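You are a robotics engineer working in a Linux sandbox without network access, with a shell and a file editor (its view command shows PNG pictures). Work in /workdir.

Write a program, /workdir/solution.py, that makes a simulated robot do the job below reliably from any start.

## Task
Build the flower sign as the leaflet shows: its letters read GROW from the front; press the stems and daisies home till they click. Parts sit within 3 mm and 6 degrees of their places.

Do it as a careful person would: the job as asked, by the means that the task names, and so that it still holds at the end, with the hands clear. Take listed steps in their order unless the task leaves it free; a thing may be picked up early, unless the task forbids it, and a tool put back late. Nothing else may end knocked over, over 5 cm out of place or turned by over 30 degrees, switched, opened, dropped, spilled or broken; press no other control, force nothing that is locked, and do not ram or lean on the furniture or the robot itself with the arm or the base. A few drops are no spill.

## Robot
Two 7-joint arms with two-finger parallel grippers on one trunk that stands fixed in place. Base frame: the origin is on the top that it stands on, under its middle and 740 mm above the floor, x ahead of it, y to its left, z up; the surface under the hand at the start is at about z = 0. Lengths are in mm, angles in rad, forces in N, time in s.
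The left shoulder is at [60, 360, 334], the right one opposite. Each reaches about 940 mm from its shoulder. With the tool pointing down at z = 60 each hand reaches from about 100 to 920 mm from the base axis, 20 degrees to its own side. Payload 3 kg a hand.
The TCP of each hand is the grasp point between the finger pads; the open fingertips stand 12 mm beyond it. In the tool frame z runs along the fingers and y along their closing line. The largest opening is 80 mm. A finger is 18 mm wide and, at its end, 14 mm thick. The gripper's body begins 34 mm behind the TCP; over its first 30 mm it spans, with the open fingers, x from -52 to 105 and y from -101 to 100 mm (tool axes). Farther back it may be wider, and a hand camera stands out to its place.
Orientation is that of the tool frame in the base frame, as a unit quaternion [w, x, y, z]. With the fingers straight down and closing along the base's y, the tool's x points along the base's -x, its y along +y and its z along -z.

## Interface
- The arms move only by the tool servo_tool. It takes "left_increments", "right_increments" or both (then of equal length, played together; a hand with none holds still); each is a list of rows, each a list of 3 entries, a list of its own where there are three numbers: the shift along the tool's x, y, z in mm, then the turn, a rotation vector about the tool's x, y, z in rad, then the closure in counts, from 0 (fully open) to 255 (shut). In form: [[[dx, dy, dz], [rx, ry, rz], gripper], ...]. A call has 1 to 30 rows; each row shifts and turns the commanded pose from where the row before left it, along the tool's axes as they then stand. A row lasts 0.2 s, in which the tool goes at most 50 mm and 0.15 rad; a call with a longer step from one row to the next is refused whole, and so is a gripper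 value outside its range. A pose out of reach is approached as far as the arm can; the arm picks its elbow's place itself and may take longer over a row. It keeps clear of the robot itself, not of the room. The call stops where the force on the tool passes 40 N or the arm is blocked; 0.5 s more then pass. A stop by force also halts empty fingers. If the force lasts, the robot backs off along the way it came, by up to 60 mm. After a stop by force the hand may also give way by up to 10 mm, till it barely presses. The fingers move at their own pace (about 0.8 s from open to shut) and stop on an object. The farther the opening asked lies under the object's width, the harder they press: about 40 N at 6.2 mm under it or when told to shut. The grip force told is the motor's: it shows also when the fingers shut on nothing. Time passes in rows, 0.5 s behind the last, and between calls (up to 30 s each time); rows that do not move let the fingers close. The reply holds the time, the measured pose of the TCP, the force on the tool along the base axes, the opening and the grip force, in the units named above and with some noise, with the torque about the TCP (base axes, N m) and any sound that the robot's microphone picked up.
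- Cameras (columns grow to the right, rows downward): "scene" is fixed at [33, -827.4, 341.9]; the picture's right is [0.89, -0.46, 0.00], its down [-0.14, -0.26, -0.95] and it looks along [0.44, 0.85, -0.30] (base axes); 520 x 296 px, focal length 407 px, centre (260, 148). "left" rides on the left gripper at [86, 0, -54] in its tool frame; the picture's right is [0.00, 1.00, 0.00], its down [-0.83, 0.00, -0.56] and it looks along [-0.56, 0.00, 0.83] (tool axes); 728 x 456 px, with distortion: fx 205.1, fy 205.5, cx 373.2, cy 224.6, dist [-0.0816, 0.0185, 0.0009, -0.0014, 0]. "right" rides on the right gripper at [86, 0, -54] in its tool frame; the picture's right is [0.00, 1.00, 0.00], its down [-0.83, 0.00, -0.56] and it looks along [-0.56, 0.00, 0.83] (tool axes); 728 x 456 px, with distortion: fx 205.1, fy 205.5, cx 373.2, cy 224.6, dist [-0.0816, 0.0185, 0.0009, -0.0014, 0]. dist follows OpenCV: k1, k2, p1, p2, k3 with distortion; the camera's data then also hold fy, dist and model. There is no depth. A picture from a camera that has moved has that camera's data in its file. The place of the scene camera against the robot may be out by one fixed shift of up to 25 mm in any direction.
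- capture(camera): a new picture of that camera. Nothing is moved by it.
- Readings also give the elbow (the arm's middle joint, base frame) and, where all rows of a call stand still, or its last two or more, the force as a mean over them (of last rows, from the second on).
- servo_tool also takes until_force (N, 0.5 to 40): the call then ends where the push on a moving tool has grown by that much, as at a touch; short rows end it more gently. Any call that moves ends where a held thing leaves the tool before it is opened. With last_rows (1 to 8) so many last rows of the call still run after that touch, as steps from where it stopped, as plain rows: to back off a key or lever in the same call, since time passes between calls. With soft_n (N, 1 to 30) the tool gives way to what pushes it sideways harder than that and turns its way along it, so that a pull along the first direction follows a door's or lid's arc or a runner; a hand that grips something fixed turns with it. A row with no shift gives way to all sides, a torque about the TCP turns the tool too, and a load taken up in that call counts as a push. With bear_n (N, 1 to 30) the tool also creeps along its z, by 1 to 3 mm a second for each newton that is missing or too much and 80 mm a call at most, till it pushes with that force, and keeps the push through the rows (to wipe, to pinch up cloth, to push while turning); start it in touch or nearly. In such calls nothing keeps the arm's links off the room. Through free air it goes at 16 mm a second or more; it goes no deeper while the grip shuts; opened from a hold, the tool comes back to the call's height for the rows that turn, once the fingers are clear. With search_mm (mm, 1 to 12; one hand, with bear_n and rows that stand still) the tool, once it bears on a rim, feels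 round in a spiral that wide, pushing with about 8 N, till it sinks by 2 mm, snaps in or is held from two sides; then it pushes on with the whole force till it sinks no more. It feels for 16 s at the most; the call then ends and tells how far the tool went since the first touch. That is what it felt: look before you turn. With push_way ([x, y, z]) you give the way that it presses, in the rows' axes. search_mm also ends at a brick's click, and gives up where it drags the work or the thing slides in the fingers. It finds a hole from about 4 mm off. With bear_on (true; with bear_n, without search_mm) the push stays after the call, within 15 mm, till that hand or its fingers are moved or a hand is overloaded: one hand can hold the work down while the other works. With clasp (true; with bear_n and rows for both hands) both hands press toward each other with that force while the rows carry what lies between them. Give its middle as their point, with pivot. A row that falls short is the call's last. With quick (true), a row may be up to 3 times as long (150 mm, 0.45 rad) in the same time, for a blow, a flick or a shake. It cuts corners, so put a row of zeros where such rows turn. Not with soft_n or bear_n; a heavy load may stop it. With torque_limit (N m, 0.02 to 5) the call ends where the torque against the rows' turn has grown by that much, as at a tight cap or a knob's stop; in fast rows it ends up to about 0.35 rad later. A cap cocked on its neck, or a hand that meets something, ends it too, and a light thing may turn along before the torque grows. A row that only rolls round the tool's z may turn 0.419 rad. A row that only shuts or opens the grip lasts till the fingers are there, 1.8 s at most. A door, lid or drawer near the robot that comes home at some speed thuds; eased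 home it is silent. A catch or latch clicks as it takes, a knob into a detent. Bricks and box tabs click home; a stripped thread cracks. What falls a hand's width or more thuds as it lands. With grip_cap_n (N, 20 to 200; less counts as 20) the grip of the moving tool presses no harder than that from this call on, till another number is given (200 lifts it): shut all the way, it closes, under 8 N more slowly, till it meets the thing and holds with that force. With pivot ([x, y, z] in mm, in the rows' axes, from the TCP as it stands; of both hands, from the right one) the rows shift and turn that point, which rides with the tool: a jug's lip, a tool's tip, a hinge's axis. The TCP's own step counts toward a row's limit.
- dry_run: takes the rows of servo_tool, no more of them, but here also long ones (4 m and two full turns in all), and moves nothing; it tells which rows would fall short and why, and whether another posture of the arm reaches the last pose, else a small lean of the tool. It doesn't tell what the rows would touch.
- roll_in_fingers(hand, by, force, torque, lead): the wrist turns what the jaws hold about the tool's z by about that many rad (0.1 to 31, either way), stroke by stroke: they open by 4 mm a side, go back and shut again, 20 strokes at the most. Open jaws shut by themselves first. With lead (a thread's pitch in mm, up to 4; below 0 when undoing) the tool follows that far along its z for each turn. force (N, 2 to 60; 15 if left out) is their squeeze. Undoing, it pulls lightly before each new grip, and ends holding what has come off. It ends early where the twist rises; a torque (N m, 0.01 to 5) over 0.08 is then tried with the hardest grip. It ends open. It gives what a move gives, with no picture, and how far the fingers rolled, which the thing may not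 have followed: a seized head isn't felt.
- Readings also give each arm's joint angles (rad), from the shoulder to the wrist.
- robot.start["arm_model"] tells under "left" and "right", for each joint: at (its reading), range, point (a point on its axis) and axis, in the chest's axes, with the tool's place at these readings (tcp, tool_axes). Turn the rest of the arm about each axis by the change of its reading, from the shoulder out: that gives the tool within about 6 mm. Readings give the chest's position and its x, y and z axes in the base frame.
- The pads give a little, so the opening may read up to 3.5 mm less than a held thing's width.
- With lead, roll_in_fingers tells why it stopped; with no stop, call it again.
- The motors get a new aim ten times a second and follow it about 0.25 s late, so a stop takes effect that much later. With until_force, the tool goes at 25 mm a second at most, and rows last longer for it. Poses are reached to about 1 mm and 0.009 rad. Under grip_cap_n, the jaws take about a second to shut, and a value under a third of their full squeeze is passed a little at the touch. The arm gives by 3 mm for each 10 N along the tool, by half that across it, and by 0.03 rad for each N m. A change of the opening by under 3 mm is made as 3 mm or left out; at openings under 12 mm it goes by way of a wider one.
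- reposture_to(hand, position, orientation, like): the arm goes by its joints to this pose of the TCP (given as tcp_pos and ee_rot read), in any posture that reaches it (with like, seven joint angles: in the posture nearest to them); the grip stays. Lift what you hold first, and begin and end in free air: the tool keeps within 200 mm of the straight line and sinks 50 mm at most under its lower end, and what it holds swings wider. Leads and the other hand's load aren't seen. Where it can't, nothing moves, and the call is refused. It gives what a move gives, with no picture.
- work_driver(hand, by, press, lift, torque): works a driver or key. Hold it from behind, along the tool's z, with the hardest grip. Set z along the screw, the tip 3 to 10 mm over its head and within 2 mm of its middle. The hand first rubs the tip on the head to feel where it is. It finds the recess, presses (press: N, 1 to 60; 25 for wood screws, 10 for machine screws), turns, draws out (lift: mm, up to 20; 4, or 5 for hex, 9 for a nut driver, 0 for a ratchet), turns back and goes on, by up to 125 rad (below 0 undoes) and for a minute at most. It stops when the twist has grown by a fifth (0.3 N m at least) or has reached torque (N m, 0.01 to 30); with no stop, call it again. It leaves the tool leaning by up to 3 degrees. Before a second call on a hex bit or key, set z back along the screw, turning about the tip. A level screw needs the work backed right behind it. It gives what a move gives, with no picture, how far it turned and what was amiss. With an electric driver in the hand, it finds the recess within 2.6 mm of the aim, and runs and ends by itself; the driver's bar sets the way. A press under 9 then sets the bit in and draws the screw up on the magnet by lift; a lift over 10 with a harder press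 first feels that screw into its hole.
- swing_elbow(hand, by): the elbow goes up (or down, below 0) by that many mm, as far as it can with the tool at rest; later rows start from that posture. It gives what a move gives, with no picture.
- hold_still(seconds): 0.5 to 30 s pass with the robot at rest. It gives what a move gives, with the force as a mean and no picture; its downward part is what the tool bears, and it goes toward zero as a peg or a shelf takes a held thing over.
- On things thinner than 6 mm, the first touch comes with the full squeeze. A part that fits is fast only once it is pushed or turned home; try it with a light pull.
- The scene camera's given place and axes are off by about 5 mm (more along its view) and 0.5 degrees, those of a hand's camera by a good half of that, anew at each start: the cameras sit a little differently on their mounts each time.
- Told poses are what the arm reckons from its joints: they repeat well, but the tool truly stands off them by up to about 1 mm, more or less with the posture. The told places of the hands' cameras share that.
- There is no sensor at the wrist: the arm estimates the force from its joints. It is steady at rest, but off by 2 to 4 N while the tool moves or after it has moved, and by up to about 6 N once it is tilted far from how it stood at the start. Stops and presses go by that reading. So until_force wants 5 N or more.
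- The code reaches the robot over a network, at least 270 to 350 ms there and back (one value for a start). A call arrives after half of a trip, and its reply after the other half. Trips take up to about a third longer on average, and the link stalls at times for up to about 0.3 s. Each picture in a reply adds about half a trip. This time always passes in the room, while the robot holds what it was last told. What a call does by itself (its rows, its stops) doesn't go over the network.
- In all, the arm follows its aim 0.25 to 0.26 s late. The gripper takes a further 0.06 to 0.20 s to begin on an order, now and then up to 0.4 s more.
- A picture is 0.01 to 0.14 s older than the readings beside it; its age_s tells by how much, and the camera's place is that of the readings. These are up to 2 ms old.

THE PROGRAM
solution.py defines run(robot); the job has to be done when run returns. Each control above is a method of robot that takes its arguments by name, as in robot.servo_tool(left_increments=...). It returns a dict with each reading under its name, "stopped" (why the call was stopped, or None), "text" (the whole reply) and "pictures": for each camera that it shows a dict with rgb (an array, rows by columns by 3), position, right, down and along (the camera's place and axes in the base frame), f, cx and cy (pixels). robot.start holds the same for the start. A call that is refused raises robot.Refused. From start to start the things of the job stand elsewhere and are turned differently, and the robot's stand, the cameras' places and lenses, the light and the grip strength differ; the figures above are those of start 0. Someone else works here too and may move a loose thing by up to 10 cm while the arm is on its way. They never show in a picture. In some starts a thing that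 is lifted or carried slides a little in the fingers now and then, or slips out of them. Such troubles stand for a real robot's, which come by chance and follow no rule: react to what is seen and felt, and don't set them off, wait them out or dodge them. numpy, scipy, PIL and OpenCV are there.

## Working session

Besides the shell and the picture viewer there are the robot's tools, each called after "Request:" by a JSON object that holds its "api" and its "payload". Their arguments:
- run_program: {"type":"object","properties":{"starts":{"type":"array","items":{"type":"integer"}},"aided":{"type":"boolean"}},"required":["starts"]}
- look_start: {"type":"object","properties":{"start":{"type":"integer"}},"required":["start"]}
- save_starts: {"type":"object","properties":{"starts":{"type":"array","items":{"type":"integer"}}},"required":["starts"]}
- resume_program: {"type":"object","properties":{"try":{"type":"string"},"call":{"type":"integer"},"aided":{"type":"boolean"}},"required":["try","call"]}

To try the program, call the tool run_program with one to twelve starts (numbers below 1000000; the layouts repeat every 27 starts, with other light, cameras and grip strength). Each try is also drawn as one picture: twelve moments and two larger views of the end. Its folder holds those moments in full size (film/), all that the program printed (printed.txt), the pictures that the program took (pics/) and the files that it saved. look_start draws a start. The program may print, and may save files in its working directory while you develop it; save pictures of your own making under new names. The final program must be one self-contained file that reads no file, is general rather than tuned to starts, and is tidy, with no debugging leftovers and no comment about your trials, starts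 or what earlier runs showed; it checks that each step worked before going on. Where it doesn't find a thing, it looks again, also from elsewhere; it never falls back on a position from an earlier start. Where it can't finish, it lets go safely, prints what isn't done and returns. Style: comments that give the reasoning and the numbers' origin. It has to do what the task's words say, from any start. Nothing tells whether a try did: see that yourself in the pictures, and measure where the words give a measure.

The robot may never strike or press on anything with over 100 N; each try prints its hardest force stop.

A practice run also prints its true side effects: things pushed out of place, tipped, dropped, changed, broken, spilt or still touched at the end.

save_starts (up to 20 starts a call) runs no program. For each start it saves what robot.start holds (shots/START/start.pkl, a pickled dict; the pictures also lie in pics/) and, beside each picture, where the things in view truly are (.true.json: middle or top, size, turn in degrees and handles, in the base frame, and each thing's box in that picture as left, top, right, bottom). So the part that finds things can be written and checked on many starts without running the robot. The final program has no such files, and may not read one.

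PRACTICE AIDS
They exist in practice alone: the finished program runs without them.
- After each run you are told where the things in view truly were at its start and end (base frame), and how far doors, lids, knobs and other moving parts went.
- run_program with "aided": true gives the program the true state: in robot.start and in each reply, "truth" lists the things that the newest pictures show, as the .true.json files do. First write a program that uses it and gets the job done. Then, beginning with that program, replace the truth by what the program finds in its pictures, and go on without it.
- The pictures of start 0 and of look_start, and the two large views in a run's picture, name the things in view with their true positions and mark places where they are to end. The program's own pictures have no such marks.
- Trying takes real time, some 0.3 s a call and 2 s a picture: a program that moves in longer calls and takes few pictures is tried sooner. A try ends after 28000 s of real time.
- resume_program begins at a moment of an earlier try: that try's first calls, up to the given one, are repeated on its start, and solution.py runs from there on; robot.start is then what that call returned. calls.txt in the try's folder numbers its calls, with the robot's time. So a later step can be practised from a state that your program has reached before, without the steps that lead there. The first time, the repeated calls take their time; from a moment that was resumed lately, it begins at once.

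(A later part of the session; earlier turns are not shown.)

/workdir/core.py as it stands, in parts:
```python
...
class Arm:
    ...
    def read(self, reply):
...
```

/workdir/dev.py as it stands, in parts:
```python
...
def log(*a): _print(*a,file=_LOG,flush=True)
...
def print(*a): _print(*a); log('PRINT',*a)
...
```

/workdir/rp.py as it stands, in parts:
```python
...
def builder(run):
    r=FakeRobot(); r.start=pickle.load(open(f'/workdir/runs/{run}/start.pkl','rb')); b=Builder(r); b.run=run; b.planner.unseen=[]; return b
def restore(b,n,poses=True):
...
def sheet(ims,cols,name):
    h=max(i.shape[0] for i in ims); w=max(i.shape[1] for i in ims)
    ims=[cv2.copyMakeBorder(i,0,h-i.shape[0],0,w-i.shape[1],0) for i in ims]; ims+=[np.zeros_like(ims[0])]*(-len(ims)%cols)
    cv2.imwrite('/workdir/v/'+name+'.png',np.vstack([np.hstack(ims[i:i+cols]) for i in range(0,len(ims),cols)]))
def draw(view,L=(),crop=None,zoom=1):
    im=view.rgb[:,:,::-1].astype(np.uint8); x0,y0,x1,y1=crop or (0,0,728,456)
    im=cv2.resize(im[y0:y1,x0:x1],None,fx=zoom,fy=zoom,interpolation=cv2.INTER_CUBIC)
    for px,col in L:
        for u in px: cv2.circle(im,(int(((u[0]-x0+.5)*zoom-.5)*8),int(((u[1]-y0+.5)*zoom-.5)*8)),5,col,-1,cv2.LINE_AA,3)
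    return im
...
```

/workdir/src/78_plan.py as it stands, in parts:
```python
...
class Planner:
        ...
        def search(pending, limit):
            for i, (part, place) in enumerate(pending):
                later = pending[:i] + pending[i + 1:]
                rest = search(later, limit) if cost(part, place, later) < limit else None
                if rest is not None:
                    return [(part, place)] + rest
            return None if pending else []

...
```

View /workdir/v/a.png

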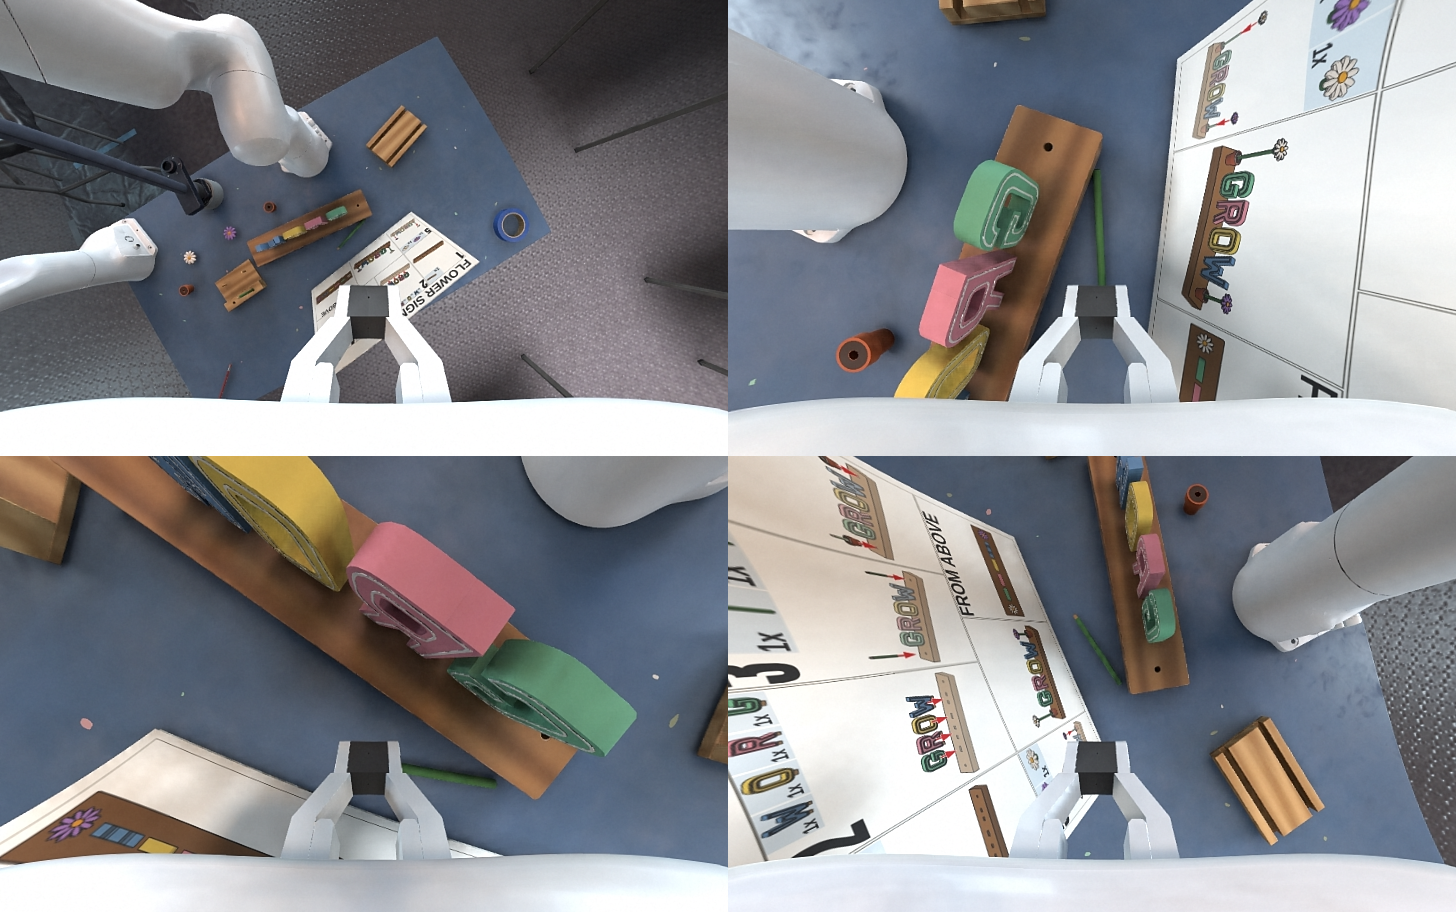

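```bash
cd /workdir; grep -n "===\|PRINT\|INSPECT\|ORDER" runs/033_start152/log.txt | cut -c1-120 | head -32; grep -n "find W\|inspected W\|hold W\|refit W\|DIP W" runs/033_start152/log.txt | cut -c1-190 | head -48
```

```text
45:INSPECT G
50:INSPECT R
56:ORDER ['W', 'O', 'G', 'R'] 23s
57:=== TAKE W r-15@ cost 2.4  real 761
64:PRINT Setback: the W does not show at its place
87:ORDER ['W', 'O', 'G', 'R'] 24s
88:=== TAKE W r0@ cost 2.5  real 882
102:=== PUT W seat
105:=== DROP W [339.5 172.1 503.7]
108:PRINT Setback: the W slipped out of the fingers
129:INSPECT W
138:ORDER ['G', 'W', 'O', 'R'] 74s
139:=== TAKE G r0 cost 0.7  real 1113
155:PRINT Setback: the G slipped out of the fingers
177:INSPECT G
182:ORDER ['G', 'W', 'O', 'R'] 69s
183:=== TAKE G r0 cost 0.7  real 1284
198:=== PUT G seat
225:=== DONE
226:=== TAKE W lw-45 cost 5.4  real 1389
246:=== PUT W seat
402:PRINT Setback: the W did not go in
403:=== PUT W seat
557:PRINT Setback: the W did not go in
558:PRINT Setback: there is no place where the W can be set down
559:PRINT Setback: there is no place where the W can be set down
560:PRINT Setback: there is no place where the W can be set down
561:PRINT Setback: there is no place where the W can be set down
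562:PRINT Setback: there is no place where the W can be set down
563:PRINT Setback: there is no place where the W can be set down
564:PRINT Setback: there is no place where the W can be set down
565:PRINT Setback: there is no place where the W can be set down
39:   find W m 0.41 n 609 1.4s [305. 375.  21.] err [-0.6  0.   0.4] tilt 0.9/0 dyaw -0.3
63:   refit W m 0.21 n 109 moved [-1.  -0.5  0. ] err [-1.6 -0.5  0.4] tilt 0.7/0 dyaw 1.4
85:   find W m 0.38 n 261 3.6s [306. 376.  21.] err [-0.5  0.7  0.1] tilt 0.3/0 dyaw 179.6
92:   refit W m 0.25 n 110 moved [-0.  -0.4  0. ] err [-0.5  0.3  0.1] tilt 0.3/0 dyaw -179.7
96:   refit W m 0.57 n 80 moved [0.2 0.1 0.1] err [-0.3  0.5  0.2] tilt 0.4/0 dyaw 179.7
99:   refit W m 0.56 n 59 moved [ 0.1 -0.5  0.1] err [-0.2 -0.1  0.3] tilt 0.4/0 dyaw 179.7
127:   find W m 0.41 n 310 4.7s [335. 153.   9.] err [-1.2  0.3  0. ] tilt 90.0/90 dyaw -179.4
132:   find W m 0.32 n 164 3.3s [335. 154.   9.] err [-0.7  1.2  0. ] tilt 90.0/90 dyaw 0.3
136:   find W m 0.36 n 328 2.7s [335. 154.   9.] err [-0.4  0.9  0. ] tilt 90.0/90 dyaw 179.8
137:   inspected W [0.32 0.14 0.11 0.1  0.05 0.11 0.09 0.11 0.05 0.08 0.06 0.05] err [-0.4  0.9  0. ] tilt 90.0/90 dyaw 179.8
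168:   refit W m 0.37 n 351 moved [-0.  -0.3  0. ] err [-0.5  0.6  0. ] tilt 90.0/90 dyaw -179.6
236:   refit W m 0.42 n 173 moved [ 1.  -0.3  0. ] err [0.6 0.6 0. ] tilt 90.0/90 dyaw -179.5
240:   refit W m 0.41 n 180 moved [ 0.3 -0.1  0. ] err [0.9 0.5 0. ] tilt 90.0/90 dyaw -179.2
243:   refit W m 0.40 n 174 moved [-0.2  0.3 -0. ] err [0.7 0.9 0. ] tilt 90.0/90 dyaw -179.2
253:   hold W True m [0.42 0.41] foot moved [ 1.  0. -1.] pitch -0.1 err [1.5 0.1 0.9] tilt 0.1/0 dyaw -179.8
259:   hold W True m [0.43 0.41] foot moved [ 1.   0.1 -1.1] pitch -0.1 err [2.  0.1 0.4] tilt 0.0/0 dyaw -179.7
264:DIP W x 0.05 y 0.17 z 12.1 of 11.0 stop 
268:DIP W x -0.59 y 0.67 z 11.8 of 11.0 stop 
272:DIP W x 1.81 y 0.14 z 11.8 of 11.0 stop 
276:DIP W x -2.10 y -0.30 z 11.8 of 11.0 stop 
280:DIP W x 4.90 y -0.24 z 11.6 of 11.0 stop 
284:DIP W x -4.29 y 0.57 z 11.6 of 11.0 stop 
288:DIP W x 0.70 y -2.61 z 11.8 of 11.0 stop 
292:DIP W x 3.49 y -1.42 z 11.8 of 11.0 stop 
295:   hold W True m [0.39 0.39] foot moved [ 0.8  0.  -1. ] pitch -0.1 err [ 1.6 -0.2  0.6] tilt 0.0/0 dyaw -179.6
300:DIP W x 3.27 y 1.05 z 11.6 of 11.0 stop 
304:DIP W x -2.10 y 2.35 z 11.4 of 11.0 stop 
308:DIP W x -4.00 y -1.31 z 11.6 of 11.0 stop 
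312:DIP W x 1.19 y 2.10 z 11.5 of 11.0 stop 
316:DIP W x -1.54 y -2.28 z 11.4 of 11.0 stop 
320:DIP W x -3.84 y 2.30 z 11.5 of 11.0 stop 
324:DIP W x 5.06 y 1.83 z 11.4 of 11.0 stop 
328:DIP W x 1.54 y -0.44 z 11.5 of 11.0 stop 
331:   hold W True m [0.38 0.41] foot moved [ 0.6  0.  -1.2] pitch -0.1 err [ 0.8 -0.3  0.8] tilt 0.2/1 dyaw -179.5
336:DIP W x -1.93 y 0.76 z 11.5 of 11.0 stop 
340:DIP W x 3.90 y 2.68 z 11.2 of 11.0 stop 
344:DIP W x -3.94 y -2.80 z 11.4 of 11.0 stop 
348:DIP W x 3.83 y -2.32 z 11.0 of 11.0 stop 
352:DIP W x -0.26 y -0.59 z 11.4 of 11.0 stop 
356:DIP W x 2.13 y -2.21 z 11.0 of 11.0 stop 
360:DIP W x 0.61 y 2.69 z 11.4 of 11.0 stop 
364:DIP W x -4.62 y 0.24 z 11.1 of 11.0 stop 
367:   hold W True m [0.35 0.37 0.17 0.4  0.4  0.4 ] foot moved [ 0.4 -0.  -1.1] pitch -0.1 err [ 1.3 -0.3  0.1] tilt 0.2/1 dyaw -179.5
372:DIP W x 4.48 y -1.23 z 11.3 of 11.0 stop 
376:DIP W x -2.48 y -0.42 z 11.1 of 11.0 stop 
380:DIP W x -4.56 y 2.01 z 11.3 of 11.0 stop 
384:DIP W x -4.16 y -1.82 z 11.1 of 11.0 stop 
388:DIP W x 0.13 y -2.25 z 11.2 of 11.0 stop 
```

```bash
cd /workdir; sed -n 244,266p runs/033_start152/log.txt | sed "s/ q \[[^]]*\]//" | cut -c1-180; sed -n 1,175p src/40_kit.py; python3 - <<'E'
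from rp import *
import re
run='033_start152'; b=builder(run)
L=open(f'runs/{run}/log.txt').read().split('\n')
ns=[int(re.search(r'view(\d+)',l).group(1)) for l in L[244:400] if 'view' in l]
print(ns); ims=[]
for n in [ns[0],ns[2]]:
    v=restore(b,n); ims.append(draw(v,[],(200,60,560,400),2))
sheet(ims,2,'a')
E
```

```text
  #147 489.7 servo {'left_increments': 1} [347.3 171.3  17.7] F [ 3.2 -0.8  1.2] w 58.8 44.5  
  #148 491.7 servo {'left_increments': 6} [346.7 171.   82.3] F [ 2.1  0.8 -1.8] w 58.8 45.2  
=== PUT W seat
   station 1.5 opening +9 [ 0.97  0.51  0.04  1.87  0.64  1.31 -2.49]
   way 3 stops 3s
  #149 496.2 repos {'hand': 'left'} [486.8  50.8 360. ] F [ 0.7 -1.8 -1.6] w 58.8 45.0 dq 0.06 
  #150 501.0 repos {'hand': 'left'} [ 255.9 -157.3  223.7] F [ 3.1 -2.8  0.5] w 58.8 45.0 dq 0.02 
  #151 502.1 repos {'hand': 'left'} [ 256.  -156.9  153.2] F [ 0.4 -0.4  0.1] w 58.8 44.7 dq 0.00 
  #153 view034 left
   hold W True m [0.42 0.41] foot moved [ 1.  0. -1.] pitch -0.1 err [1.5 0.1 0.9] tilt 0.1/0 dyaw -179.8
   refit plinth m 0.71 n 284 moved [ 1.2 -0.8 -0. ] err [ 1.  -0.8  0. ] tilt 0.0/0 dyaw 0.4
   here plinth m 0.71 [ 0.01  0.06 -0.12  0.01 -0.02  0.01]
  #154 dry l {'every row is in reach': ''}
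  #155 508.8 servo {'left_increments': 6, 'until_force': 12} [ 256.3 -158.    69.7] F [ 1.6 -1.3 -0.2] w 58.8 45.2  
  #157 view035 left
   hold W True m [0.43 0.41] foot moved [ 1.   0.1 -1.1] pitch -0.1 err [2.  0.1 0.4] tilt 0.0/0 dyaw -179.7
   refit plinth m 0.41 n 417 moved [-3.7 -3.5 -0. ] err [-2.7 -4.3  0. ] tilt 0.0/0 dyaw 0.5
   here plinth m 0.48 [ 0.21 -0.2  -0.43 -0.08 -0.04  0.01]
  #158 511.9 servo {'left_increments': 1, 'until_force': 12} [ 252.2 -161.2   61.8] F [ 0.9 -1.4 -0.6] w 58.8 44.1  
  #159 513.9 servo {'left_increments': 16, 'until_force': 6} [ 252.6 -161.5   60.2] F [ 1.2 -0.8  2. ] w 58.8 44.4  {'stopped': "stopped in row 6 (left hand): the force on the tool
DIP W x 0.05 y 0.17 z 12.1 of 11.0 stop 
  #160 515.1 servo {'left_increments': 2} [ 252.2 -161.3   64.9] F [ 1.5 -0.7 -0.5] w 58.8 45.0  
  #161 516.1 servo {'left_increments': 1, 'until_force': 12} [ 251.5 -162.1   63.1] F [ 2.4 -1.9 -0.5] w 58.8 44.3  
# --------------------------------------------------------------------------------------------
# The kit, measured from calibrated pictures. Every frame has z up and its origin at the bottom
# middle (of a letter's body, not its tenons). On plinth and letters x runs the way GROW reads.
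# --------------------------------------------------------------------------------------------

PLINTH_TOP = 28.0
STEM_FOOT = 13.0  # height of the floor of a stem's hole
STEM_RADIUS, TIP_RADIUS, TIP_LENGTH = 4.0, 3.0, 8.0
TENON = 11.0
LETTER_HEIGHT, LETTER_DEPTH = 75.0, 18.0
POT_HEIGHT = 28.0
HOLDER_TOP, HOLDER_PLATE = 21.0, 8.0  # the heights at which letters and stems stand in their holders

# A grasp: the tool's pose in the part's frame, the part's width there, and how awkward it is.
Grasp = namedtuple("Grasp", "pose width cost")


def grasps_at(point, width, leans, cost=0.0, spin=0.0, short=0.0):
    """Grasps from above that close along y and lean by so many degrees, the camera's side up.

    Where a part lies on the table the TCP stops short of the point, for the fingertips' sake.
    """
    return [Grasp(shift(*point) @ turn(spin * Z) @ turn(np.radians(lean) * Y) @ DOWN @ shift(z=-short), width, cost)
            for lean in leans]


def grasps_lying(point, width, depth, spins_of_hand=(0.0,)):
    """Grasps for a part that lies on its side, with the point that deep over what it lies on.

    The fingers come square to it or tilted, and their corners (12 mm on, 10 aside) keep 2 mm clear.
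    Those that lean toward the part's top are best for standing it up again.
    """
    grasps = []
    for tilt, way, spin in itertools.product((-45, -35, -20, 0, 20, 40), (1, -1), spins_of_hand):
        short = 12 + 10 * np.tan(np.radians(abs(tilt))) - (depth - 2) / np.cos(np.radians(tilt))
        grasps += grasps_at(point, width, [way * (90 + tilt)], 1.2 + tilt / 90 + 0.4 * (way < 0), spin, max(short, 0))
    return grasps


class Thing:
    """Something on the table, with the boxes that hold it and its pose once that is known.

    Its twins are turns that change its looks only in the details; its rests are the ways it can
    stand or lie, each free to be shifted and turned on the table.
    """

    def __init__(self, name, solids, shape, twins=spins(1)):
        self.name, self.solids, self.shape, self.twins = name, solids, shape, twins
        self.rests = [np.eye(4)]
        self.pose = None
        self.last_pose = None  # while it is lost from sight

    def middle(self):
        return apply(self.last_pose if self.pose is None else self.pose, self.shape.middle)

    def lose(self):
        if self.pose is not None:
            self.last_pose, self.pose = self.pose, None

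    def tipped(self, *turns):
        """Rests on the table after these turns, each given in degrees."""
        poses = [turn(np.radians(degrees)) for degrees in turns]
        return [shift(z=-apply(pose, self.shape.triangles)[..., 2].min()) @ pose for pose in poses]


class Part(Thing):
    """A thing to fit. Its seat is its place in the plinth's frame; spins leave it looking the same."""

    def __init__(self, name, kind, solids, shape, seat, grasps, spin_count, entry):
        super().__init__(name, solids, shape)
        self.kind, self.seat, self.grasps, self.spins = kind, seat, grasps, spins(spin_count)
        self.odd_grasps = []  # more grasps, for when it has fallen over
        self.lays = []  # ways to lay it on the table from which it can be stood up
        self.entry = entry  # how far over its seat the part first meets what it goes into or onto
        self.stem = None  # the stem that it goes onto
        self.clicks = kind in ("stem", "daisy")
        self.fitted = False
        self.inspected = False  # whether it was seen from near and from two sides since it was found

    def is_upright(self):
        return self.pose[2, 2] > np.cos(0.15)

    def rested(self, pose):
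        """A tipped part's pose once it has sunk into the nearest of its rests on the table."""
        level, middle = self.levelled(pose), apply(pose, self.shape.middle)
        rest = max(self.rests[1:], key=lambda rest: level[2, :3] @ rest[2, :3])
        up = level[:3, :3] @ rest[2, :3]
        righting = turn(unit(np.cross(up, Z)) * np.arccos(min(up[2], 1)))
        return shift(*middle[:2], apply(rest, self.shape.middle)[2]) @ righting @ shift(*-middle) @ pose

    def levelled(self, pose):
        """A round part that is tipped, spun so that its y axis is level for the fingers."""
        if self.kind == "letter" or abs(pose[2, 2]) > np.cos(0.15):
            return pose
        return pose @ turn(np.arctan2(pose[2, 1], pose[2, 0]) * Z)


# For each letter: its middle on the plinth, its half width, its colour, its tenons' middles and
# half length, and its strokes.
RING = bend(11, 57, 0, 90) + bend(-11, 57, 90, 180) + bend(-11, 18, 180, 270) + bend(11, 18, 270, 360)
LETTERS = {
    "G": (-108.0, 29.0, "green", [0], 10,
          [[(29, 52.6, 13, 52.6)] + RING + [(29, 41.5, 13, 41.5)], [(-0.5, 26.5, -0.5, 41.5), (14, 26.5, 14, 41.5)]]),
    "R": (-40.5, 27.5, "pink", [-19.5, 19.5], 6,
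          [[(-27.5, 0, -11.5, 0), (-27.5, 75, -11.5, 75)], [(27.5, 0, 11.4, 0), (15.3, 28, -2.4, 28)],
           [(-13, 75, -13, 59)] + bend(9.8, 57, 90, 0) + bend(9.8, 45, 0, -90) + [(-13, 27, -13, 43)]]),
    "O": (28.0, 29.0, "yellow", [0], 10, [RING + RING[:1]]),
    "W": (103.0, 37.5, "blue", [-17, 17], 6,
          [np.array(sections) * [way, 1, way, 1] for way in (1, -1)
           for sections in ([(24.7, 0, 9, 0), (37.5, 75, 22, 75)], [(24.7, 0, 9, 0), (9, 52, -9, 52)])])}


def letter(name):
    x, half_width, colour, tenons, half_tenon, strokes = LETTERS[name]
    symmetric = name in "OW"
    # The pads lie on its faces at the top or at a shoulder, or else on its narrow sides, which
    # lets the hand lean the other way and takes a letter that lies flat.
    top, shoulder = (46, (29, 0, 65)) if name == "W" else (66, (19, 0, 60))
    facings, grasps = np.array([0] if symmetric else [0, np.pi]), []
    for spin in facings:
        grasps += grasps_at((0, 0, top), LETTER_DEPTH, (0, 12, -12, 24, -24, 35, -35, 45, 55), 0.0, spin)
        grasps += grasps_at(apply(turn(spin * Z), shoulder), LETTER_DEPTH, (0, 15, 30, 45, 60, 75, 90), 0.4, spin)
        grasps += grasps_at(apply(turn((spin + np.pi) * Z), shoulder), LETTER_DEPTH, (0, -15, -30, -45), 0.4, spin)
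        if name != "W":
            grasps += grasps_at((0, 0, 50), 2 * half_width, (0, 15, -15, 30, -30, 45, 55), 0.8, spin + np.pi / 2)
    shape = Shape(*[stroke(sections, colour) for sections in strokes],
                  *[block(t - half_tenon, t + half_tenon, -4.5, 4.5, -TENON, 0, "wood") for t in tenons], angular=True)
    solids = boxes((-half_width, half_width, -9, 9, -TENON, LETTER_HEIGHT))
    part = Part(name, "letter", solids, shape, shift(x, 0, PLINTH_TOP), grasps, 2 if symmetric else 1, TENON)
    part.twins = spins(1 if symmetric else 2)
    part.lays = part.tipped(90 * X, -90 * X)
    side = 80.3 if name == "W" else 90  # its sides slant
    part.rests = [shift(z=HOLDER_TOP)] + part.lays + part.tipped(side * Y, -side * Y, 180 * X)
    for z in {"R": (6, 42, 56), "W": (12, 27, 42, 54)}.get(name, (20, 32, 44, 56)):  # where both sides bear on the pads
        width = 53 + z / 3 if name == "W" else 2 * half_width
        part.odd_grasps += grasps_lying((0, 0, z), width, LETTER_DEPTH / 2, facings + np.pi / 2)
    return part


def stem(name, x, length):
    # 20 mm under the top the pads are on the green part, and the palm is 14 mm over the tip.
    grasps = grasps_at((0, 0, length - 20), 2 * STEM_RADIUS, range(-30, 61, 15))
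    neck = length - TIP_LENGTH
    profile = [(STEM_RADIUS - 0.7, 0), (STEM_RADIUS, 0.7), (STEM_RADIUS, neck),
               (TIP_RADIUS, neck), (TIP_RADIUS, length - 0.7), (TIP_RADIUS - 0.7, length)]
    shape = Shape(lathe(profile, *["leaf"] * 4, *["wood"] * 3, sides=16))
    part = Part(name, "stem", boxes((-4, 4, -4, 4, 0, length)), shape, shift(x, 0, STEM_FOOT), grasps, 24,
                PLINTH_TOP - STEM_FOOT)
    part.length = length
    part.lays = part.tipped(-90 * Y)
    part.rests = [shift(z=HOLDER_PLATE)] + part.lays
    for z in np.linspace(length - 20, 20, 4):
        part.odd_grasps += grasps_lying((0, 0, z), 2 * STEM_RADIUS, STEM_RADIUS)
    return part


def loose_lays(part, *tilts):
    """A hand that lies far over keeps a round part off the table, so it may be let go from a little higher."""
    return [shift(z=up) @ lay for up in (0, 15, 30) for lay in part.tipped(*[-tilt * Y for tilt in tilts])]


def pot(name, on):
    # Only a hand that leans well over gets past the stem on the way down.
    grasps = grasps_at((0, 0, 25), 35.0, (-30, -15, 0, 15, 30)) + grasps_at((0, 0, 24), 35.0, (38, 45, 52, 60, 68, 76), short=6)
    shape = Shape(lathe([(11.5, 0), (15.3, 19), (17.2, 19), (17.5, POT_HEIGHT), (15, POT_HEIGHT), (5, POT_HEIGHT)],
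                        "clay", "clay", "clay", "clay", "clay", "dark", "dark"))
    part = Part(name, "pot", boxes((-17, 17, -17, 17, 0, POT_HEIGHT)), shape, shift(on.seat[0, 3], 0, PLINTH_TOP), grasps,
                48, STEM_FOOT + on.length - PLINTH_TOP)
    part.stem = on
    part.rests += part.tipped(-78 * Y, 180 * X)
    part.lays = loose_lays(part, 78, 105)
    part.odd_grasps = grasps_lying((0, 0, 23), 35.0, 12) + grasps_at((0, 0, 21), 35.0, (135, 155, 180, -160, -148), 1.5, short=13)
    return part


[34, 35, 36, 37, 38]
```

View /workdir/v/a.png

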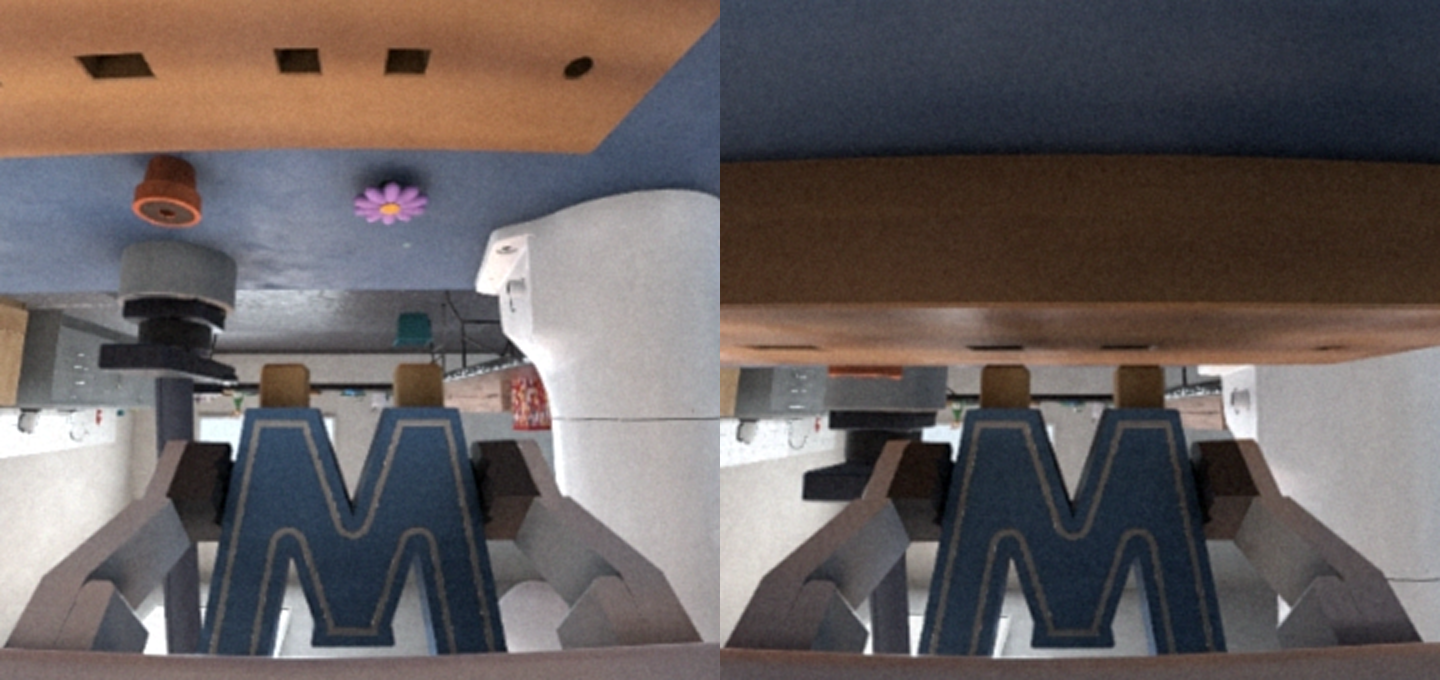

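```bash
cd /workdir; grep -n "===\|PRINT\|INSPECT\|ORDER" runs/033_start155/log.txt | cut -c1-100 | sed -n 3,48p; a=$(grep -n "PRINT.*ended 8 mm" runs/033_start155/log.txt | head -1 | cut -d: -f1); sed -n "$((a-14)),$((a))p" runs/033_start155/log.txt | sed "s/ q \[[^]]*\]//" | cut -c1-150
```

```text
72:ORDER ['G', 'R', 'O', 'W'] 36s
73:=== TAKE G l0 cost 4.0 RELAY real 852
91:=== PUT G ('spot', 'plinth', array([28.,  0., 28.]))
120:=== DONE
121:=== TAKE G rw-15 cost 3.0  real 974
143:=== PUT G seat
169:=== DONE
170:=== TAKE R l60@ cost 5.7  real 1065
198:=== PUT R seat
230:=== DONE
231:=== TAKE O l35 cost 2.3  real 1226
248:=== DROP O [177.9 687.7 132.4]
251:PRINT Setback: the O slipped out of the fingers
272:ORDER ['O', 'W'] 1s
273:=== TAKE O l-35 cost 2.2  real 1293
287:=== PUT O seat
315:=== DONE
316:=== TAKE W l-24 cost 1.4  real 1379
335:=== PUT W seat
339:PRINT Setback: the W slipped out of the fingers
357:INSPECT W
369:ORDER ['W'] 8s
370:=== TAKE W lw-90 cost 10.5 RELAY real 1492
386:=== PUT W ('spot', None, array([  0., 832.,   9.]))
401:=== DONE
419:INSPECT W
428:=== TAKE W lw70 cost 5.8 RELAY real 1621
445:=== PUT W ('spot', 'letter holder', array([-47.,  35.,  21.]))
470:=== DONE
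471:=== TAKE W l35 cost 1.6  real 1701
483:PRINT Setback: the left hand ended 8 mm from its aim (stopped in row 2 (left hand): the force on
484:ORDER ['W'] 1s
485:=== TAKE W l55 cost 1.8  real 1720
499:PRINT Setback: the left hand ended 19 mm from its aim (stopped in row 2 (left hand): the force o
500:ORDER ['W'] 1s
501:=== TAKE W l24 cost 1.9  real 1743
513:PRINT Setback: the left hand ended 2 mm from its aim (stopped in row 2 (left hand): the force on
514:ORDER ['W'] 1s
515:=== TAKE W l-35 cost 2.0  real 1761
526:PRINT Setback: the left hand ended 8 mm from its aim (stopped in row 2 (left hand): the force on
527:ORDER ['W'] 1s
528:=== TAKE W l-30@ cost 2.4  real 1783
545:=== PUT W seat
576:=== DONE
589:ORDER ['long stem', 'short stem'] 1s
590:=== TAKE long stem l45 cost 1.9  real 1878
  #333 768.6 servo {'left_increments': 7} [210.1 599.3 140.8] F [-0.5 -3.2 -3. ] w 80.1 0.1  
=== DONE
=== TAKE W l35 cost 1.6  real 1701
   station 0.7 opening +9 [ 0.6   0.41 -1.75  2.73  0.76  1.23  0.03]
  #334 770.8 servo {'left_increments': 1} [210.2 599.3 140.5] F [-0.5 -3.2 -3. ] w 27.0 0.1  
  #335 773.9 repos {'hand': 'left'} [355.4 703.1 281.6] F [-0.4  0.3 -3. ] w 27.0 0.1 dq 0.07 
  #336 775.7 repos {'hand': 'left'} [204.  596.9 131.7] F [ 0.8  0.2 -2.6] w 27.0 0.1 dq 0.01 
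  #338 view063 left
   refit W m 0.42 n 159 moved [-1.5 -0.4  0.1] err [-0.2  0.4  0.1] tilt 0.5/0 dyaw -179.8
  #339 dry l {'every row is in reach': ''}
  #340 780.5 servo {'left_increments': 3, 'until_force': 12} [203.5 595.8  92.5] F [-0.6  0.7 -1. ] w 27.0 0.0  
  #342 view064 left
   refit W m 0.39 n 143 moved [0.  0.4 0.1] err [-0.2  0.8  0.2] tilt 0.8/0 dyaw -179.5
  #343 784.4 servo {'left_increments': 2, 'until_force': 12} [203.5 598.3  75. ] F [-0.6  1.1  3.5] w 27.0 0.1  {'stopped': "stopped in row 2 (left ha
PRINT Setback: the left hand ended 8 mm from its aim (stopped in row 2 (left hand): the force on the tool changed by as much as was asked; the command
```

```bash
cd /workdir; sed -n 484,545p runs/033_start155/log.txt | grep -v "dry\|way " | cut -c1-190 | sed "s/_increments//; s/until_force/uf/"; python3 - <<'E'
from rp import *
run='033_start155'; b=builder(run); ims=[]
for n in [63,64,66,68]:
    v=restore(b,n); ims.append(draw(v,[],None,1))
sheet(ims,2,'a')
print([ (t['name'],t['centre'],t['tilt']) for t in v.st['truth']])
E
```

```text
ORDER ['W'] 1s
=== TAKE W l55 cost 1.8  real 1720
   station 0.8 opening +9 [-0.49  0.19 -0.8   2.57  0.54  1.39  0.13]
  #344 787.7 servo {'left': 6} [202.8 595.7 131.1] F [-0.1  1.2 -3.3] w 27.0 0.0 q [ 0.64  0.39 -1.78  2.75  0.74  1.2   0.04]  
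  #345 789.3 repos {'hand': 'left'} [203.7 595.3 200.6] F [-0.6  0.8 -3.4] w 27.0 0.2 q [ 0.86  0.6  -2.08  2.71  0.72  1.47  0.04] dq 0.02 
  #346 791.4 repos {'hand': 'left'} [186.1 566.3 151.5] F [-1.6  0.9 -1.9] w 27.0 0.1 q [ 0.21  0.24 -1.48  2.65  0.53  1.48  0.21] dq 0.02 
  #347 793.5 repos {'hand': 'left'} [202.9 596.4 202.1] F [-0.9 -0.9 -4.6] w 27.0 0.0 q [-0.45 -0.1  -0.87  2.58  0.36  1.48  0.36] dq 0.01 
  #348 795.0 repos {'hand': 'left'} [202.9 596.6 132.4] F [-0.9 -0.4 -3. ] w 27.0 0.0 q [-0.5   0.19 -0.79  2.57  0.53  1.39  0.13] dq 0.01 
  #350 view065 left
   refit W m 0.46 n 150 moved [-0.1 -0.4  0.1] err [-0.3  1.4  0.2] tilt 0.9/0 dyaw 179.4
  #352 799.9 servo {'left': 4, 'uf': 12} [203.2 596.7  92.4] F [-0.4 -0.1 -1.1] w 27.0 0.0 q [-0.53  0.34 -0.73  2.55  0.64  1.34  0.01]  
  #354 view066 left
   refit W m 0.43 n 141 moved [ 0.1 -0.3  0.1] err [-0.2  1.1  0.3] tilt 0.8/0 dyaw 179.5
  #355 803.3 servo {'left': 2, 'uf': 12} [203.1 596.2  86.6] F [-1.2  0.6 -2.5] w 27.0 0.1 q [-0.54  0.35 -0.72  2.55  0.65  1.34 -0.  ]  {'stopped': "stopped in row 2 (l
PRINT Setback: the left hand ended 19 mm from its aim (stopped in row 2 (left hand): the force on the tool changed by as much as was asked; the commanded pose now lies on the row's line, as 
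ORDER ['W'] 1s
=== TAKE W l24 cost 1.9  real 1743
   station 0.9 opening +9 [-0.41 -0.32 -0.82  2.91  0.03  0.77  0.65]
  #356 806.5 servo {'left': 5} [202.7 596.4 133.1] F [-0.4  0.7 -4.4] w 27.0 0.1 q [-0.5   0.17 -0.79  2.58  0.53  1.38  0.13]  
  #357 808.0 repos {'hand': 'left'} [202.8 596.  202.8] F [-0.5 -0.2 -3.9] w 27.0 0.1 q [-0.51 -0.1  -0.82  2.59  0.37  1.48  0.35] dq 0.04 
  #358 810.0 repos {'hand': 'left'} [202.7 595.6 131.9] F [-1.5 -0.1 -0.1] w 27.0 0.0 q [-0.43 -0.31 -0.8   2.91  0.04  0.77  0.64] dq 0.02 
  #360 view067 left
   refit W m 0.47 n 161 moved [ 0.8 -1.5  0.1] err [0.6 0.6 0.4] tilt 0.8/0 dyaw 179.5
  #362 814.8 servo {'left': 3, 'uf': 12} [204.5 594.8  93.1] F [ 0.4  0.4 -1.1] w 27.0 0.1 q [-0.27 -0.12 -0.88  2.9   0.29  0.64  0.44]  
  #364 view068 left
   refit W m 0.44 n 136 moved [ 0.  -0.1  0.1] err [0.7 0.5 0.5] tilt 0.7/0 dyaw 179.6
  #365 818.9 servo {'left': 2, 'uf': 12} [203.4 595.   69.4] F [-1.5 -0.7  2.2] w 27.0 0.0 q [-0.21  0.05 -0.87  2.88  0.56  0.61  0.23]  {'stopped': "stopped in row 2 (l
PRINT Setback: the left hand ended 2 mm from its aim (stopped in row 2 (left hand): the force on the tool changed by as much as was asked; the commanded pose now lies on the row's line, as f
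ORDER ['W'] 1s
=== TAKE W l-35 cost 2.0  real 1761
   station 1.0 opening +9 [ 0.09 -0.62 -1.48  2.8  -0.33  0.98 -2.24]
  #366 822.5 servo {'left': 6} [202.4 595.  131.5] F [ 0.3 -0.3 -1.9] w 27.0 0.0 q [-0.42 -0.31 -0.81  2.92  0.03  0.77  0.65]  
  #367 829.4 repos {'hand': 'left'} [203.8 594.4 132.8] F [-0.2  0.7 -1.6] w 27.0 0.1 q [ 0.09 -0.62 -1.48  2.8  -0.33  0.98 -2.24] dq 0.01 
  #369 view069 left
   refit W m 0.42 n 93 moved [-0.7  1.2 -0. ] err [0.  1.6 0.5] tilt 0.1/0 dyaw 179.6
  #371 834.2 servo {'left': 4, 'uf': 12} [202.8 595.   92.6] F [ 0.   0.7 -1.3] w 27.0 0.1 q [ 0.32 -0.59 -1.74  2.78 -0.35  0.87 -2.27]  
  #373 view070 left
   refit W m 0.45 n 79 moved [-0.1  0.1  0. ] err [-0.1  1.8  0.5] tilt 0.7/0 dyaw 179.9
  #374 838.0 servo {'left': 2, 'uf': 12} [203.2 596.3  75.7] F [-1.1 -0.2 -1.1] w 27.0 0.1 q [ 0.41 -0.59 -1.85  2.77 -0.38  0.82 -2.27]  {'stopped': "stopped in row 2 (l
PRINT Setback: the left hand ended 8 mm from its aim (stopped in row 2 (left hand): the force on the tool changed by as much as was asked; the commanded pose now lies on the row's line, as f
ORDER ['W'] 1s
=== TAKE W l-30@ cost 2.4  real 1783
   station 0.6 opening +9 [ 0.61  0.29 -1.8   2.72  0.65  1.09 -3.05]
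  #375 841.6 servo {'left': 6} [203.6 594.9 133. ] F [ 0.4  1.5 -3.3] w 27.0 0.0 q [ 0.11 -0.62 -1.5   2.78 -0.31  0.99 -2.25]  
  #376 843.2 repos {'hand': 'left'} [203.3 595.6 203.5] F [-0.4  0.  -2.9] w 27.0 0.0 q [-0.13 -0.73 -1.2   2.76 -0.25  1.21 -2.19] dq 0.00 
  #377 845.8 repos {'hand': 'left'} [ 58.5 875.9 417.5] F [-0.1 -0.2 -1.5] w 27.0 0.1 q [ 0.11 -0.32 -1.5   1.8  -0.33  1.61 -2.23] dq 0.02 
  #378 848.4 repos {'hand': 'left'} [194.7 623.7 131.3] F [ 0.2  1.6 -0.9] w 27.0 0.1 q [ 0.62  0.29 -1.81  2.72  0.65  1.09 -3.05] dq 0.01 
  #380 view071 left
   refit W m 0.41 n 96 moved [ 0.1 -0.8  0. ] err [0.  0.9 0.5] tilt 0.3/0 dyaw -179.6
  #382 852.4 servo {'left': 2, 'uf': 12} [195.4 623.3 111. ] F [-0.7  0.3 -0.1] w 27.0 0.0 q [ 0.45  0.16 -1.64  2.73  0.56  0.97 -2.99]  
  #384 view072 left
   refit W m 0.40 n 92 moved [-0.3  0.4 -0. ] err [-0.2  1.4  0.5] tilt 0.4/0 dyaw -179.6
  #385 856.1 servo {'left': 2, 'uf': 12} [194.2 623.4  86.1] F [ 0.   0.1 -0.8] w 27.0 0.0 q [ 0.06  0.24 -1.23  2.72  0.68  0.94 -3.08]  
  #387 view073 left
   refit W m 0.46 n 77 moved [-0.3 -0.3  0. ] err [-0.5  1.1  0.6] tilt 0.3/0 dyaw 179.0
  #388 859.5 servo {'left': 1} [194.3 623.3  86.1] F [ 0.4  0.2 -0.8] w 17.7 26.9 q [ 0.06  0.24 -1.23  2.72  0.68  0.94 -3.08]  
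  #389 861.5 servo {'left': 5} [195.5 623.2 131.6] F [-0.5  1.1 -2.5] w 17.7 27.3 q [ 0.65  0.27 -1.84  2.72  0.62  1.08 -3.02]  
=== PUT W seat
[('sign plinth', [226.0, 262.0, 14.0], 0), ('gee letter', [227.0, 371.0, 60.0], 2), ('ar letter', [226.0, 303.0, 60.0], 0), ('oh letter', [225.0, 233.0, 60.0], 2), ('double-u letter', [203.0, 594.0, 53.0], 0), ('little pot', [112.0, 133.0, 14.0], 0), ('little pot', [363.0, 225.0, 14.0], 0), ('long stem', [415.0, -70.0, 75.0], 0), ('daisy head', [143.0, 3.0, 9.0], 0), ('daisy head', [347.0, -181.0, 9.0], 0), ('letter holder', [225.0, 651.0, 11.0], 0), ('leaflet', [541.0, 354.0, 133.0], 0)]
```

View /workdir/v/a.png

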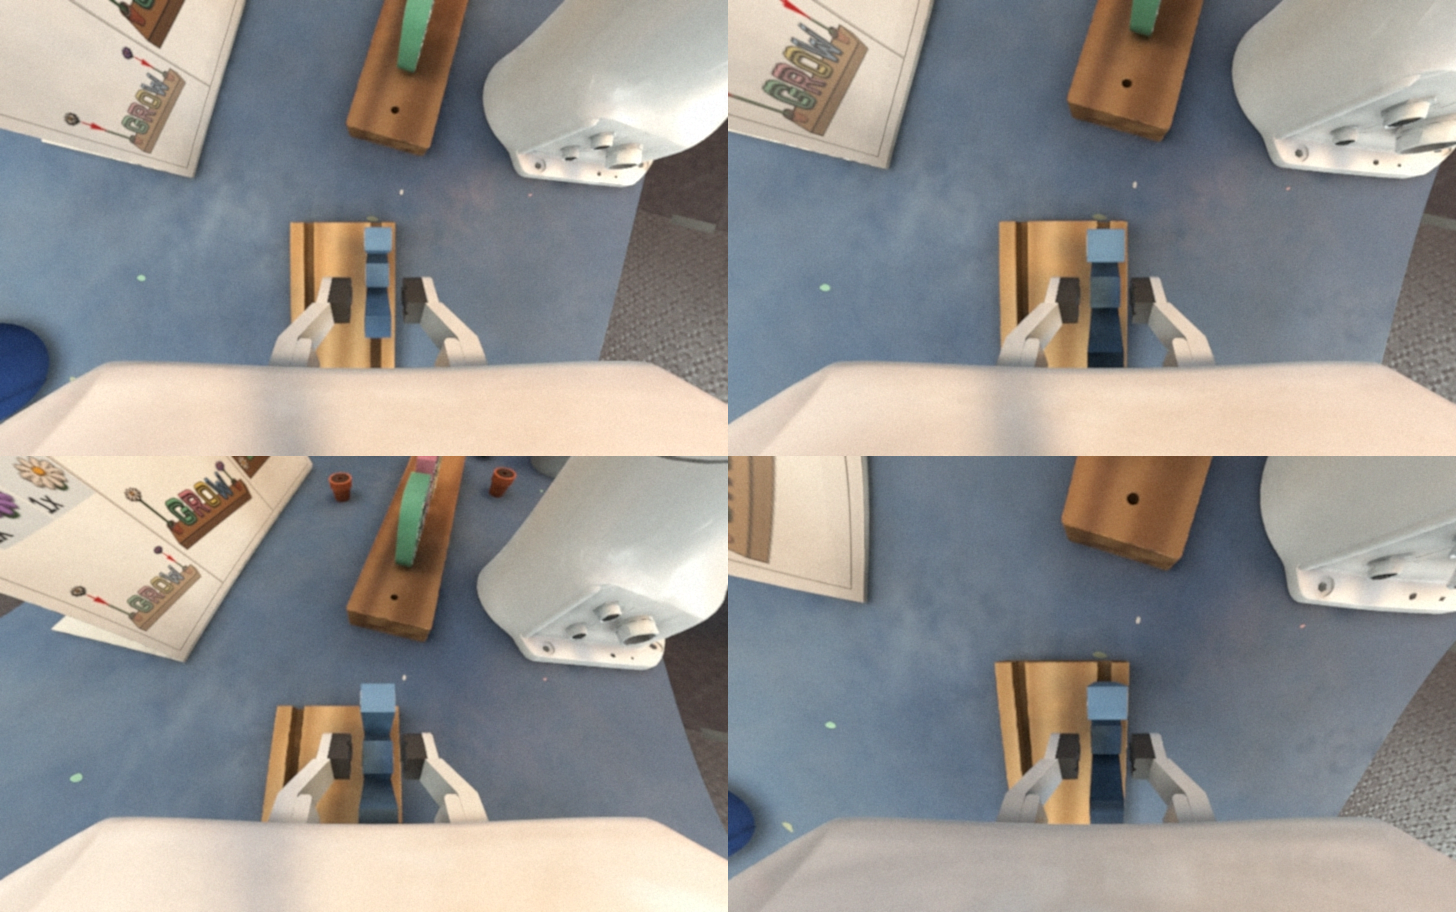

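```bash
cd /workdir; a=$(grep -n "PRINT.*ended 8 mm" runs/033_start144/log.txt | head -1 | cut -d: -f1); sed -n "$((a-13)),$((a))p" runs/033_start144/log.txt | grep -v dry | cut -c1-175; grep "fall short" runs/033_start144/log.txt | cut -c1-250; echo; grep -n "long stem" runs/033_start155/log.txt | grep "refit\|find\|TAKE" | tail -n +8 | cut -c1-120 | head -24; grep -n "ended 4 mm" -B6 runs/033_start119/log.txt | cut -c1-200; grep -n "purple daisy does not" -B8 runs/033_start119/log.txt | grep "refit\|TAKE" | cut -c1-200
```

```text
  #309 688.1 servo {'left_increments': 1} [ 378.2  340.1 1024.2] F [1.8 2.1 2.5] w 27.2 0.1 q [ 0.05 -0.26  0.    0.72  0.01  1.59 -0.  ]  
   way 2 stops 2s
  #310 692.9 repos {'hand': 'right'} [270.3 227.1 661.8] F [ 0.2 -2.  -1.8] w 27.8 0.0 q [ 1.22 -0.02  0.    1.43  0.01  1.19 -0.98] dq 0.02 
  #311 696.0 repos {'hand': 'right'} [ 180.3  -63.7 1024.6] F [-0.5 -0.4 -0.7] w 27.8 0.1 q [ 1.06 -0.24  0.05  0.69  0.07  1.61 -0.02] dq 0.12 
  #312 699.6 repos {'hand': 'left'} [537.2 460.8 356.8] F [ 3.5 -0.1  2.2] w 27.2 0.1 q [-0.6  -0.18  0.15  2.28  0.81  1.22  0.56] dq 0.10 
  #313 701.5 repos {'hand': 'left'} [384.4 442.2 132.3] F [2.  0.3 1. ] w 27.2 0.1 q [-0.6  -0.07  0.13  2.76  0.82  0.86  0.55] dq 0.11 
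  #315 view063 left
   refit W m 0.54 n 160 moved [0.3 0.5 0.1] err [0.1 0.6 0.4] tilt 0.6/0 dyaw -180.0
  #317 706.2 servo {'left_increments': 3, 'until_force': 12} [385.7 442.9  92.2] F [ 0.5 -0.7  1.6] w 27.2 0.1 q [-0.58  0.07  0.14  2.74  0.88  0.76  0.48]  
  #319 view064 left
   refit W m 0.51 n 152 moved [-0.1  0.3  0.1] err [0.  0.8 0.5] tilt 0.6/0 dyaw 179.9
  #320 709.9 servo {'left_increments': 2, 'until_force': 12} [385.5 443.9  75. ] F [0.4 1.  1.5] w 27.2 0.1 q [-0.67  0.14  0.23  2.73  0.91  0.7   0.43]  {'stopped': "stopped
PRINT Setback: the left hand ended 8 mm from its aim (stopped in row 2 (left hand): the force on the tool changed by as much as was asked; the commanded pose now lies on the r
  #464 dry l {'left hand would fall short': "row 11, 12 (row 11: the arm would meet the robot's body; short by 12.0 mm and 0.0 rad; no clear posture reaches the last pose from here; it does with the tool turned by [0.175, 0.035, 0.192] rad about the 
  #476 dry l {'left hand would fall short': "row 11, 12, 13 (row 11: the arm would meet the robot's body; short by 7.0 mm and 0.0 rad; no clear posture reaches the last pose from here; it does with the tool turned by [0.175, 0.035, 0.192] rad about t

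413:   refit pot for the long stem m 0.00 n 0 moved [0. 0. 0.] err [ 0.1 -0.3  0.1] tilt 1.6/0
590:=== TAKE long stem l45 cost 1.9  real 1878
595:   refit long stem m 0.17 n 41 moved [-1.3 -0.4  0. ] err [-1.  -0.3 -0.5] tilt 0.3/0
608:   refit pot for the long stem m 0.46 n 78 moved [-1.2  1.1  0. ] err [-1.1  0.8  0.1] tilt 1.6/0
612:   find long stem m 0.46 n 104 1.0s [418. -70.   5.] err [ 5.  -0.4 -3.9] tilt 1.9/0
615:=== TAKE long stem l45 cost 2.0  real 1911
619:   refit long stem m 0.09 n 51 moved [ 0.5  2.6 -0. ] err [ 5.5  2.3 -4. ] tilt 2.0/0
631:   refit pot for the long stem m 0.45 n 77 moved [-1.8  1.8  0. ] err [-1.8  1.5  0.1] tilt 1.7/0
635:   find long stem m 0.47 n 111 1.0s [414. -70.   8.] err [-0.8 -0.4 -0.5] tilt 0.1/0
638:=== TAKE long stem l45 cost 1.9  real 1938
643:   refit long stem m 0.18 n 44 moved [1.7 0.7 0. ] err [ 0.8  0.3 -0.5] tilt 0.1/0
655:   refit pot for the long stem m 0.42 n 76 moved [-2.2  1.6  0. ] err [-2.2  1.3  0.1] tilt 1.8/0
659:   find long stem m 0.45 n 104 1.0s [419. -71.   4.] err [ 6.2 -1.9 -4.4] tilt 1.6/0
662:=== TAKE long stem l45 cost 2.1  real 1962
666:   refit long stem m 0.07 n 38 moved [ 4.5  0.  -0. ] err [10.7 -1.9 -4.4] tilt 1.8/0
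678:   refit pot for the long stem m 0.54 n 194 moved [-0.3  0.8  0. ] err [-0.2  0.5  0.1] tilt 1.6/0
682:   find long stem m 0.43 n 112 1.2s [415. -71.   8.] err [-0.1 -1.  -0.5] tilt 0.1/0
685:=== TAKE long stem l45 cost 2.1  real 1992
689:   refit long stem m 0.16 n 42 moved [-0.4  0.8  0. ] err [-0.5 -0.3 -0.5] tilt 0.1/0
701:   refit pot for the long stem m 0.50 n 236 moved [-1.1  1.5  0. ] err [-1.   1.3  0.1] tilt 1.6/0
705:   find long stem m 0.47 n 104 1.2s [424. -67.   8.] err [ 8.6  2.8 -0.5] tilt 0.4/0
708:=== TAKE long stem l45 cost 2.0  real 2022
712:   refit long stem m 0.08 n 44 moved [1.7 0.6 0. ] err [10.3  3.4 -0.5] tilt 0.3/0
724:   refit pot for the long stem m 0.44 n 76 moved [-1.6  1.6  0. ] err [-1.5  1.3  0.1] tilt 1.7/0
281-  #202 446.7 repos {'hand': 'left'} [533.9 -30.  391.5] F [1.3 1.4 0.6] w 16.5 0.1 q [0.47 0.09 0.14 1.86 0.32 1.07 0.83] dq 0.02 
282-  #203 449.7 repos {'hand': 'left'} [ 262.5 -283.8  185.8] F [ 1.5 -0.1  0.3] w 16.5 0.0 q [0.96 0.47 0.28 1.93 0.62 0.53 1.68] dq 0.02 
283-  #205 view041 left
284-   refit long stem m 0.45 n 59 moved [1.  0.3 0. ] err [ 1.2  0.3 -0.5] tilt 0.1/0
285-  #206 dry l {'every row is in reach': ''}
286-  #207 455.3 servo {'left_increments': 4, 'until_force': 12} [ 238.7 -294.1  147. ] F [2.6 1.  1.8] w 16.5 0.1 q [1.   0.55 0.3  1.92 0.64 0.44 1.67]  
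287:PRINT Setback: the left hand ended 4 mm from its aim (with no stop)
541-   refit purple daisy m 0.56 n 99 moved [ 0.8 -0.1 -0.1] err [0.7 0.1 0.1] tilt 0.4/0
545-   refit purple daisy m 0.02 n 96 moved [-1.1 -0.8  0. ] err [-28.4  53.3   0.2] tilt 0.4/0
```

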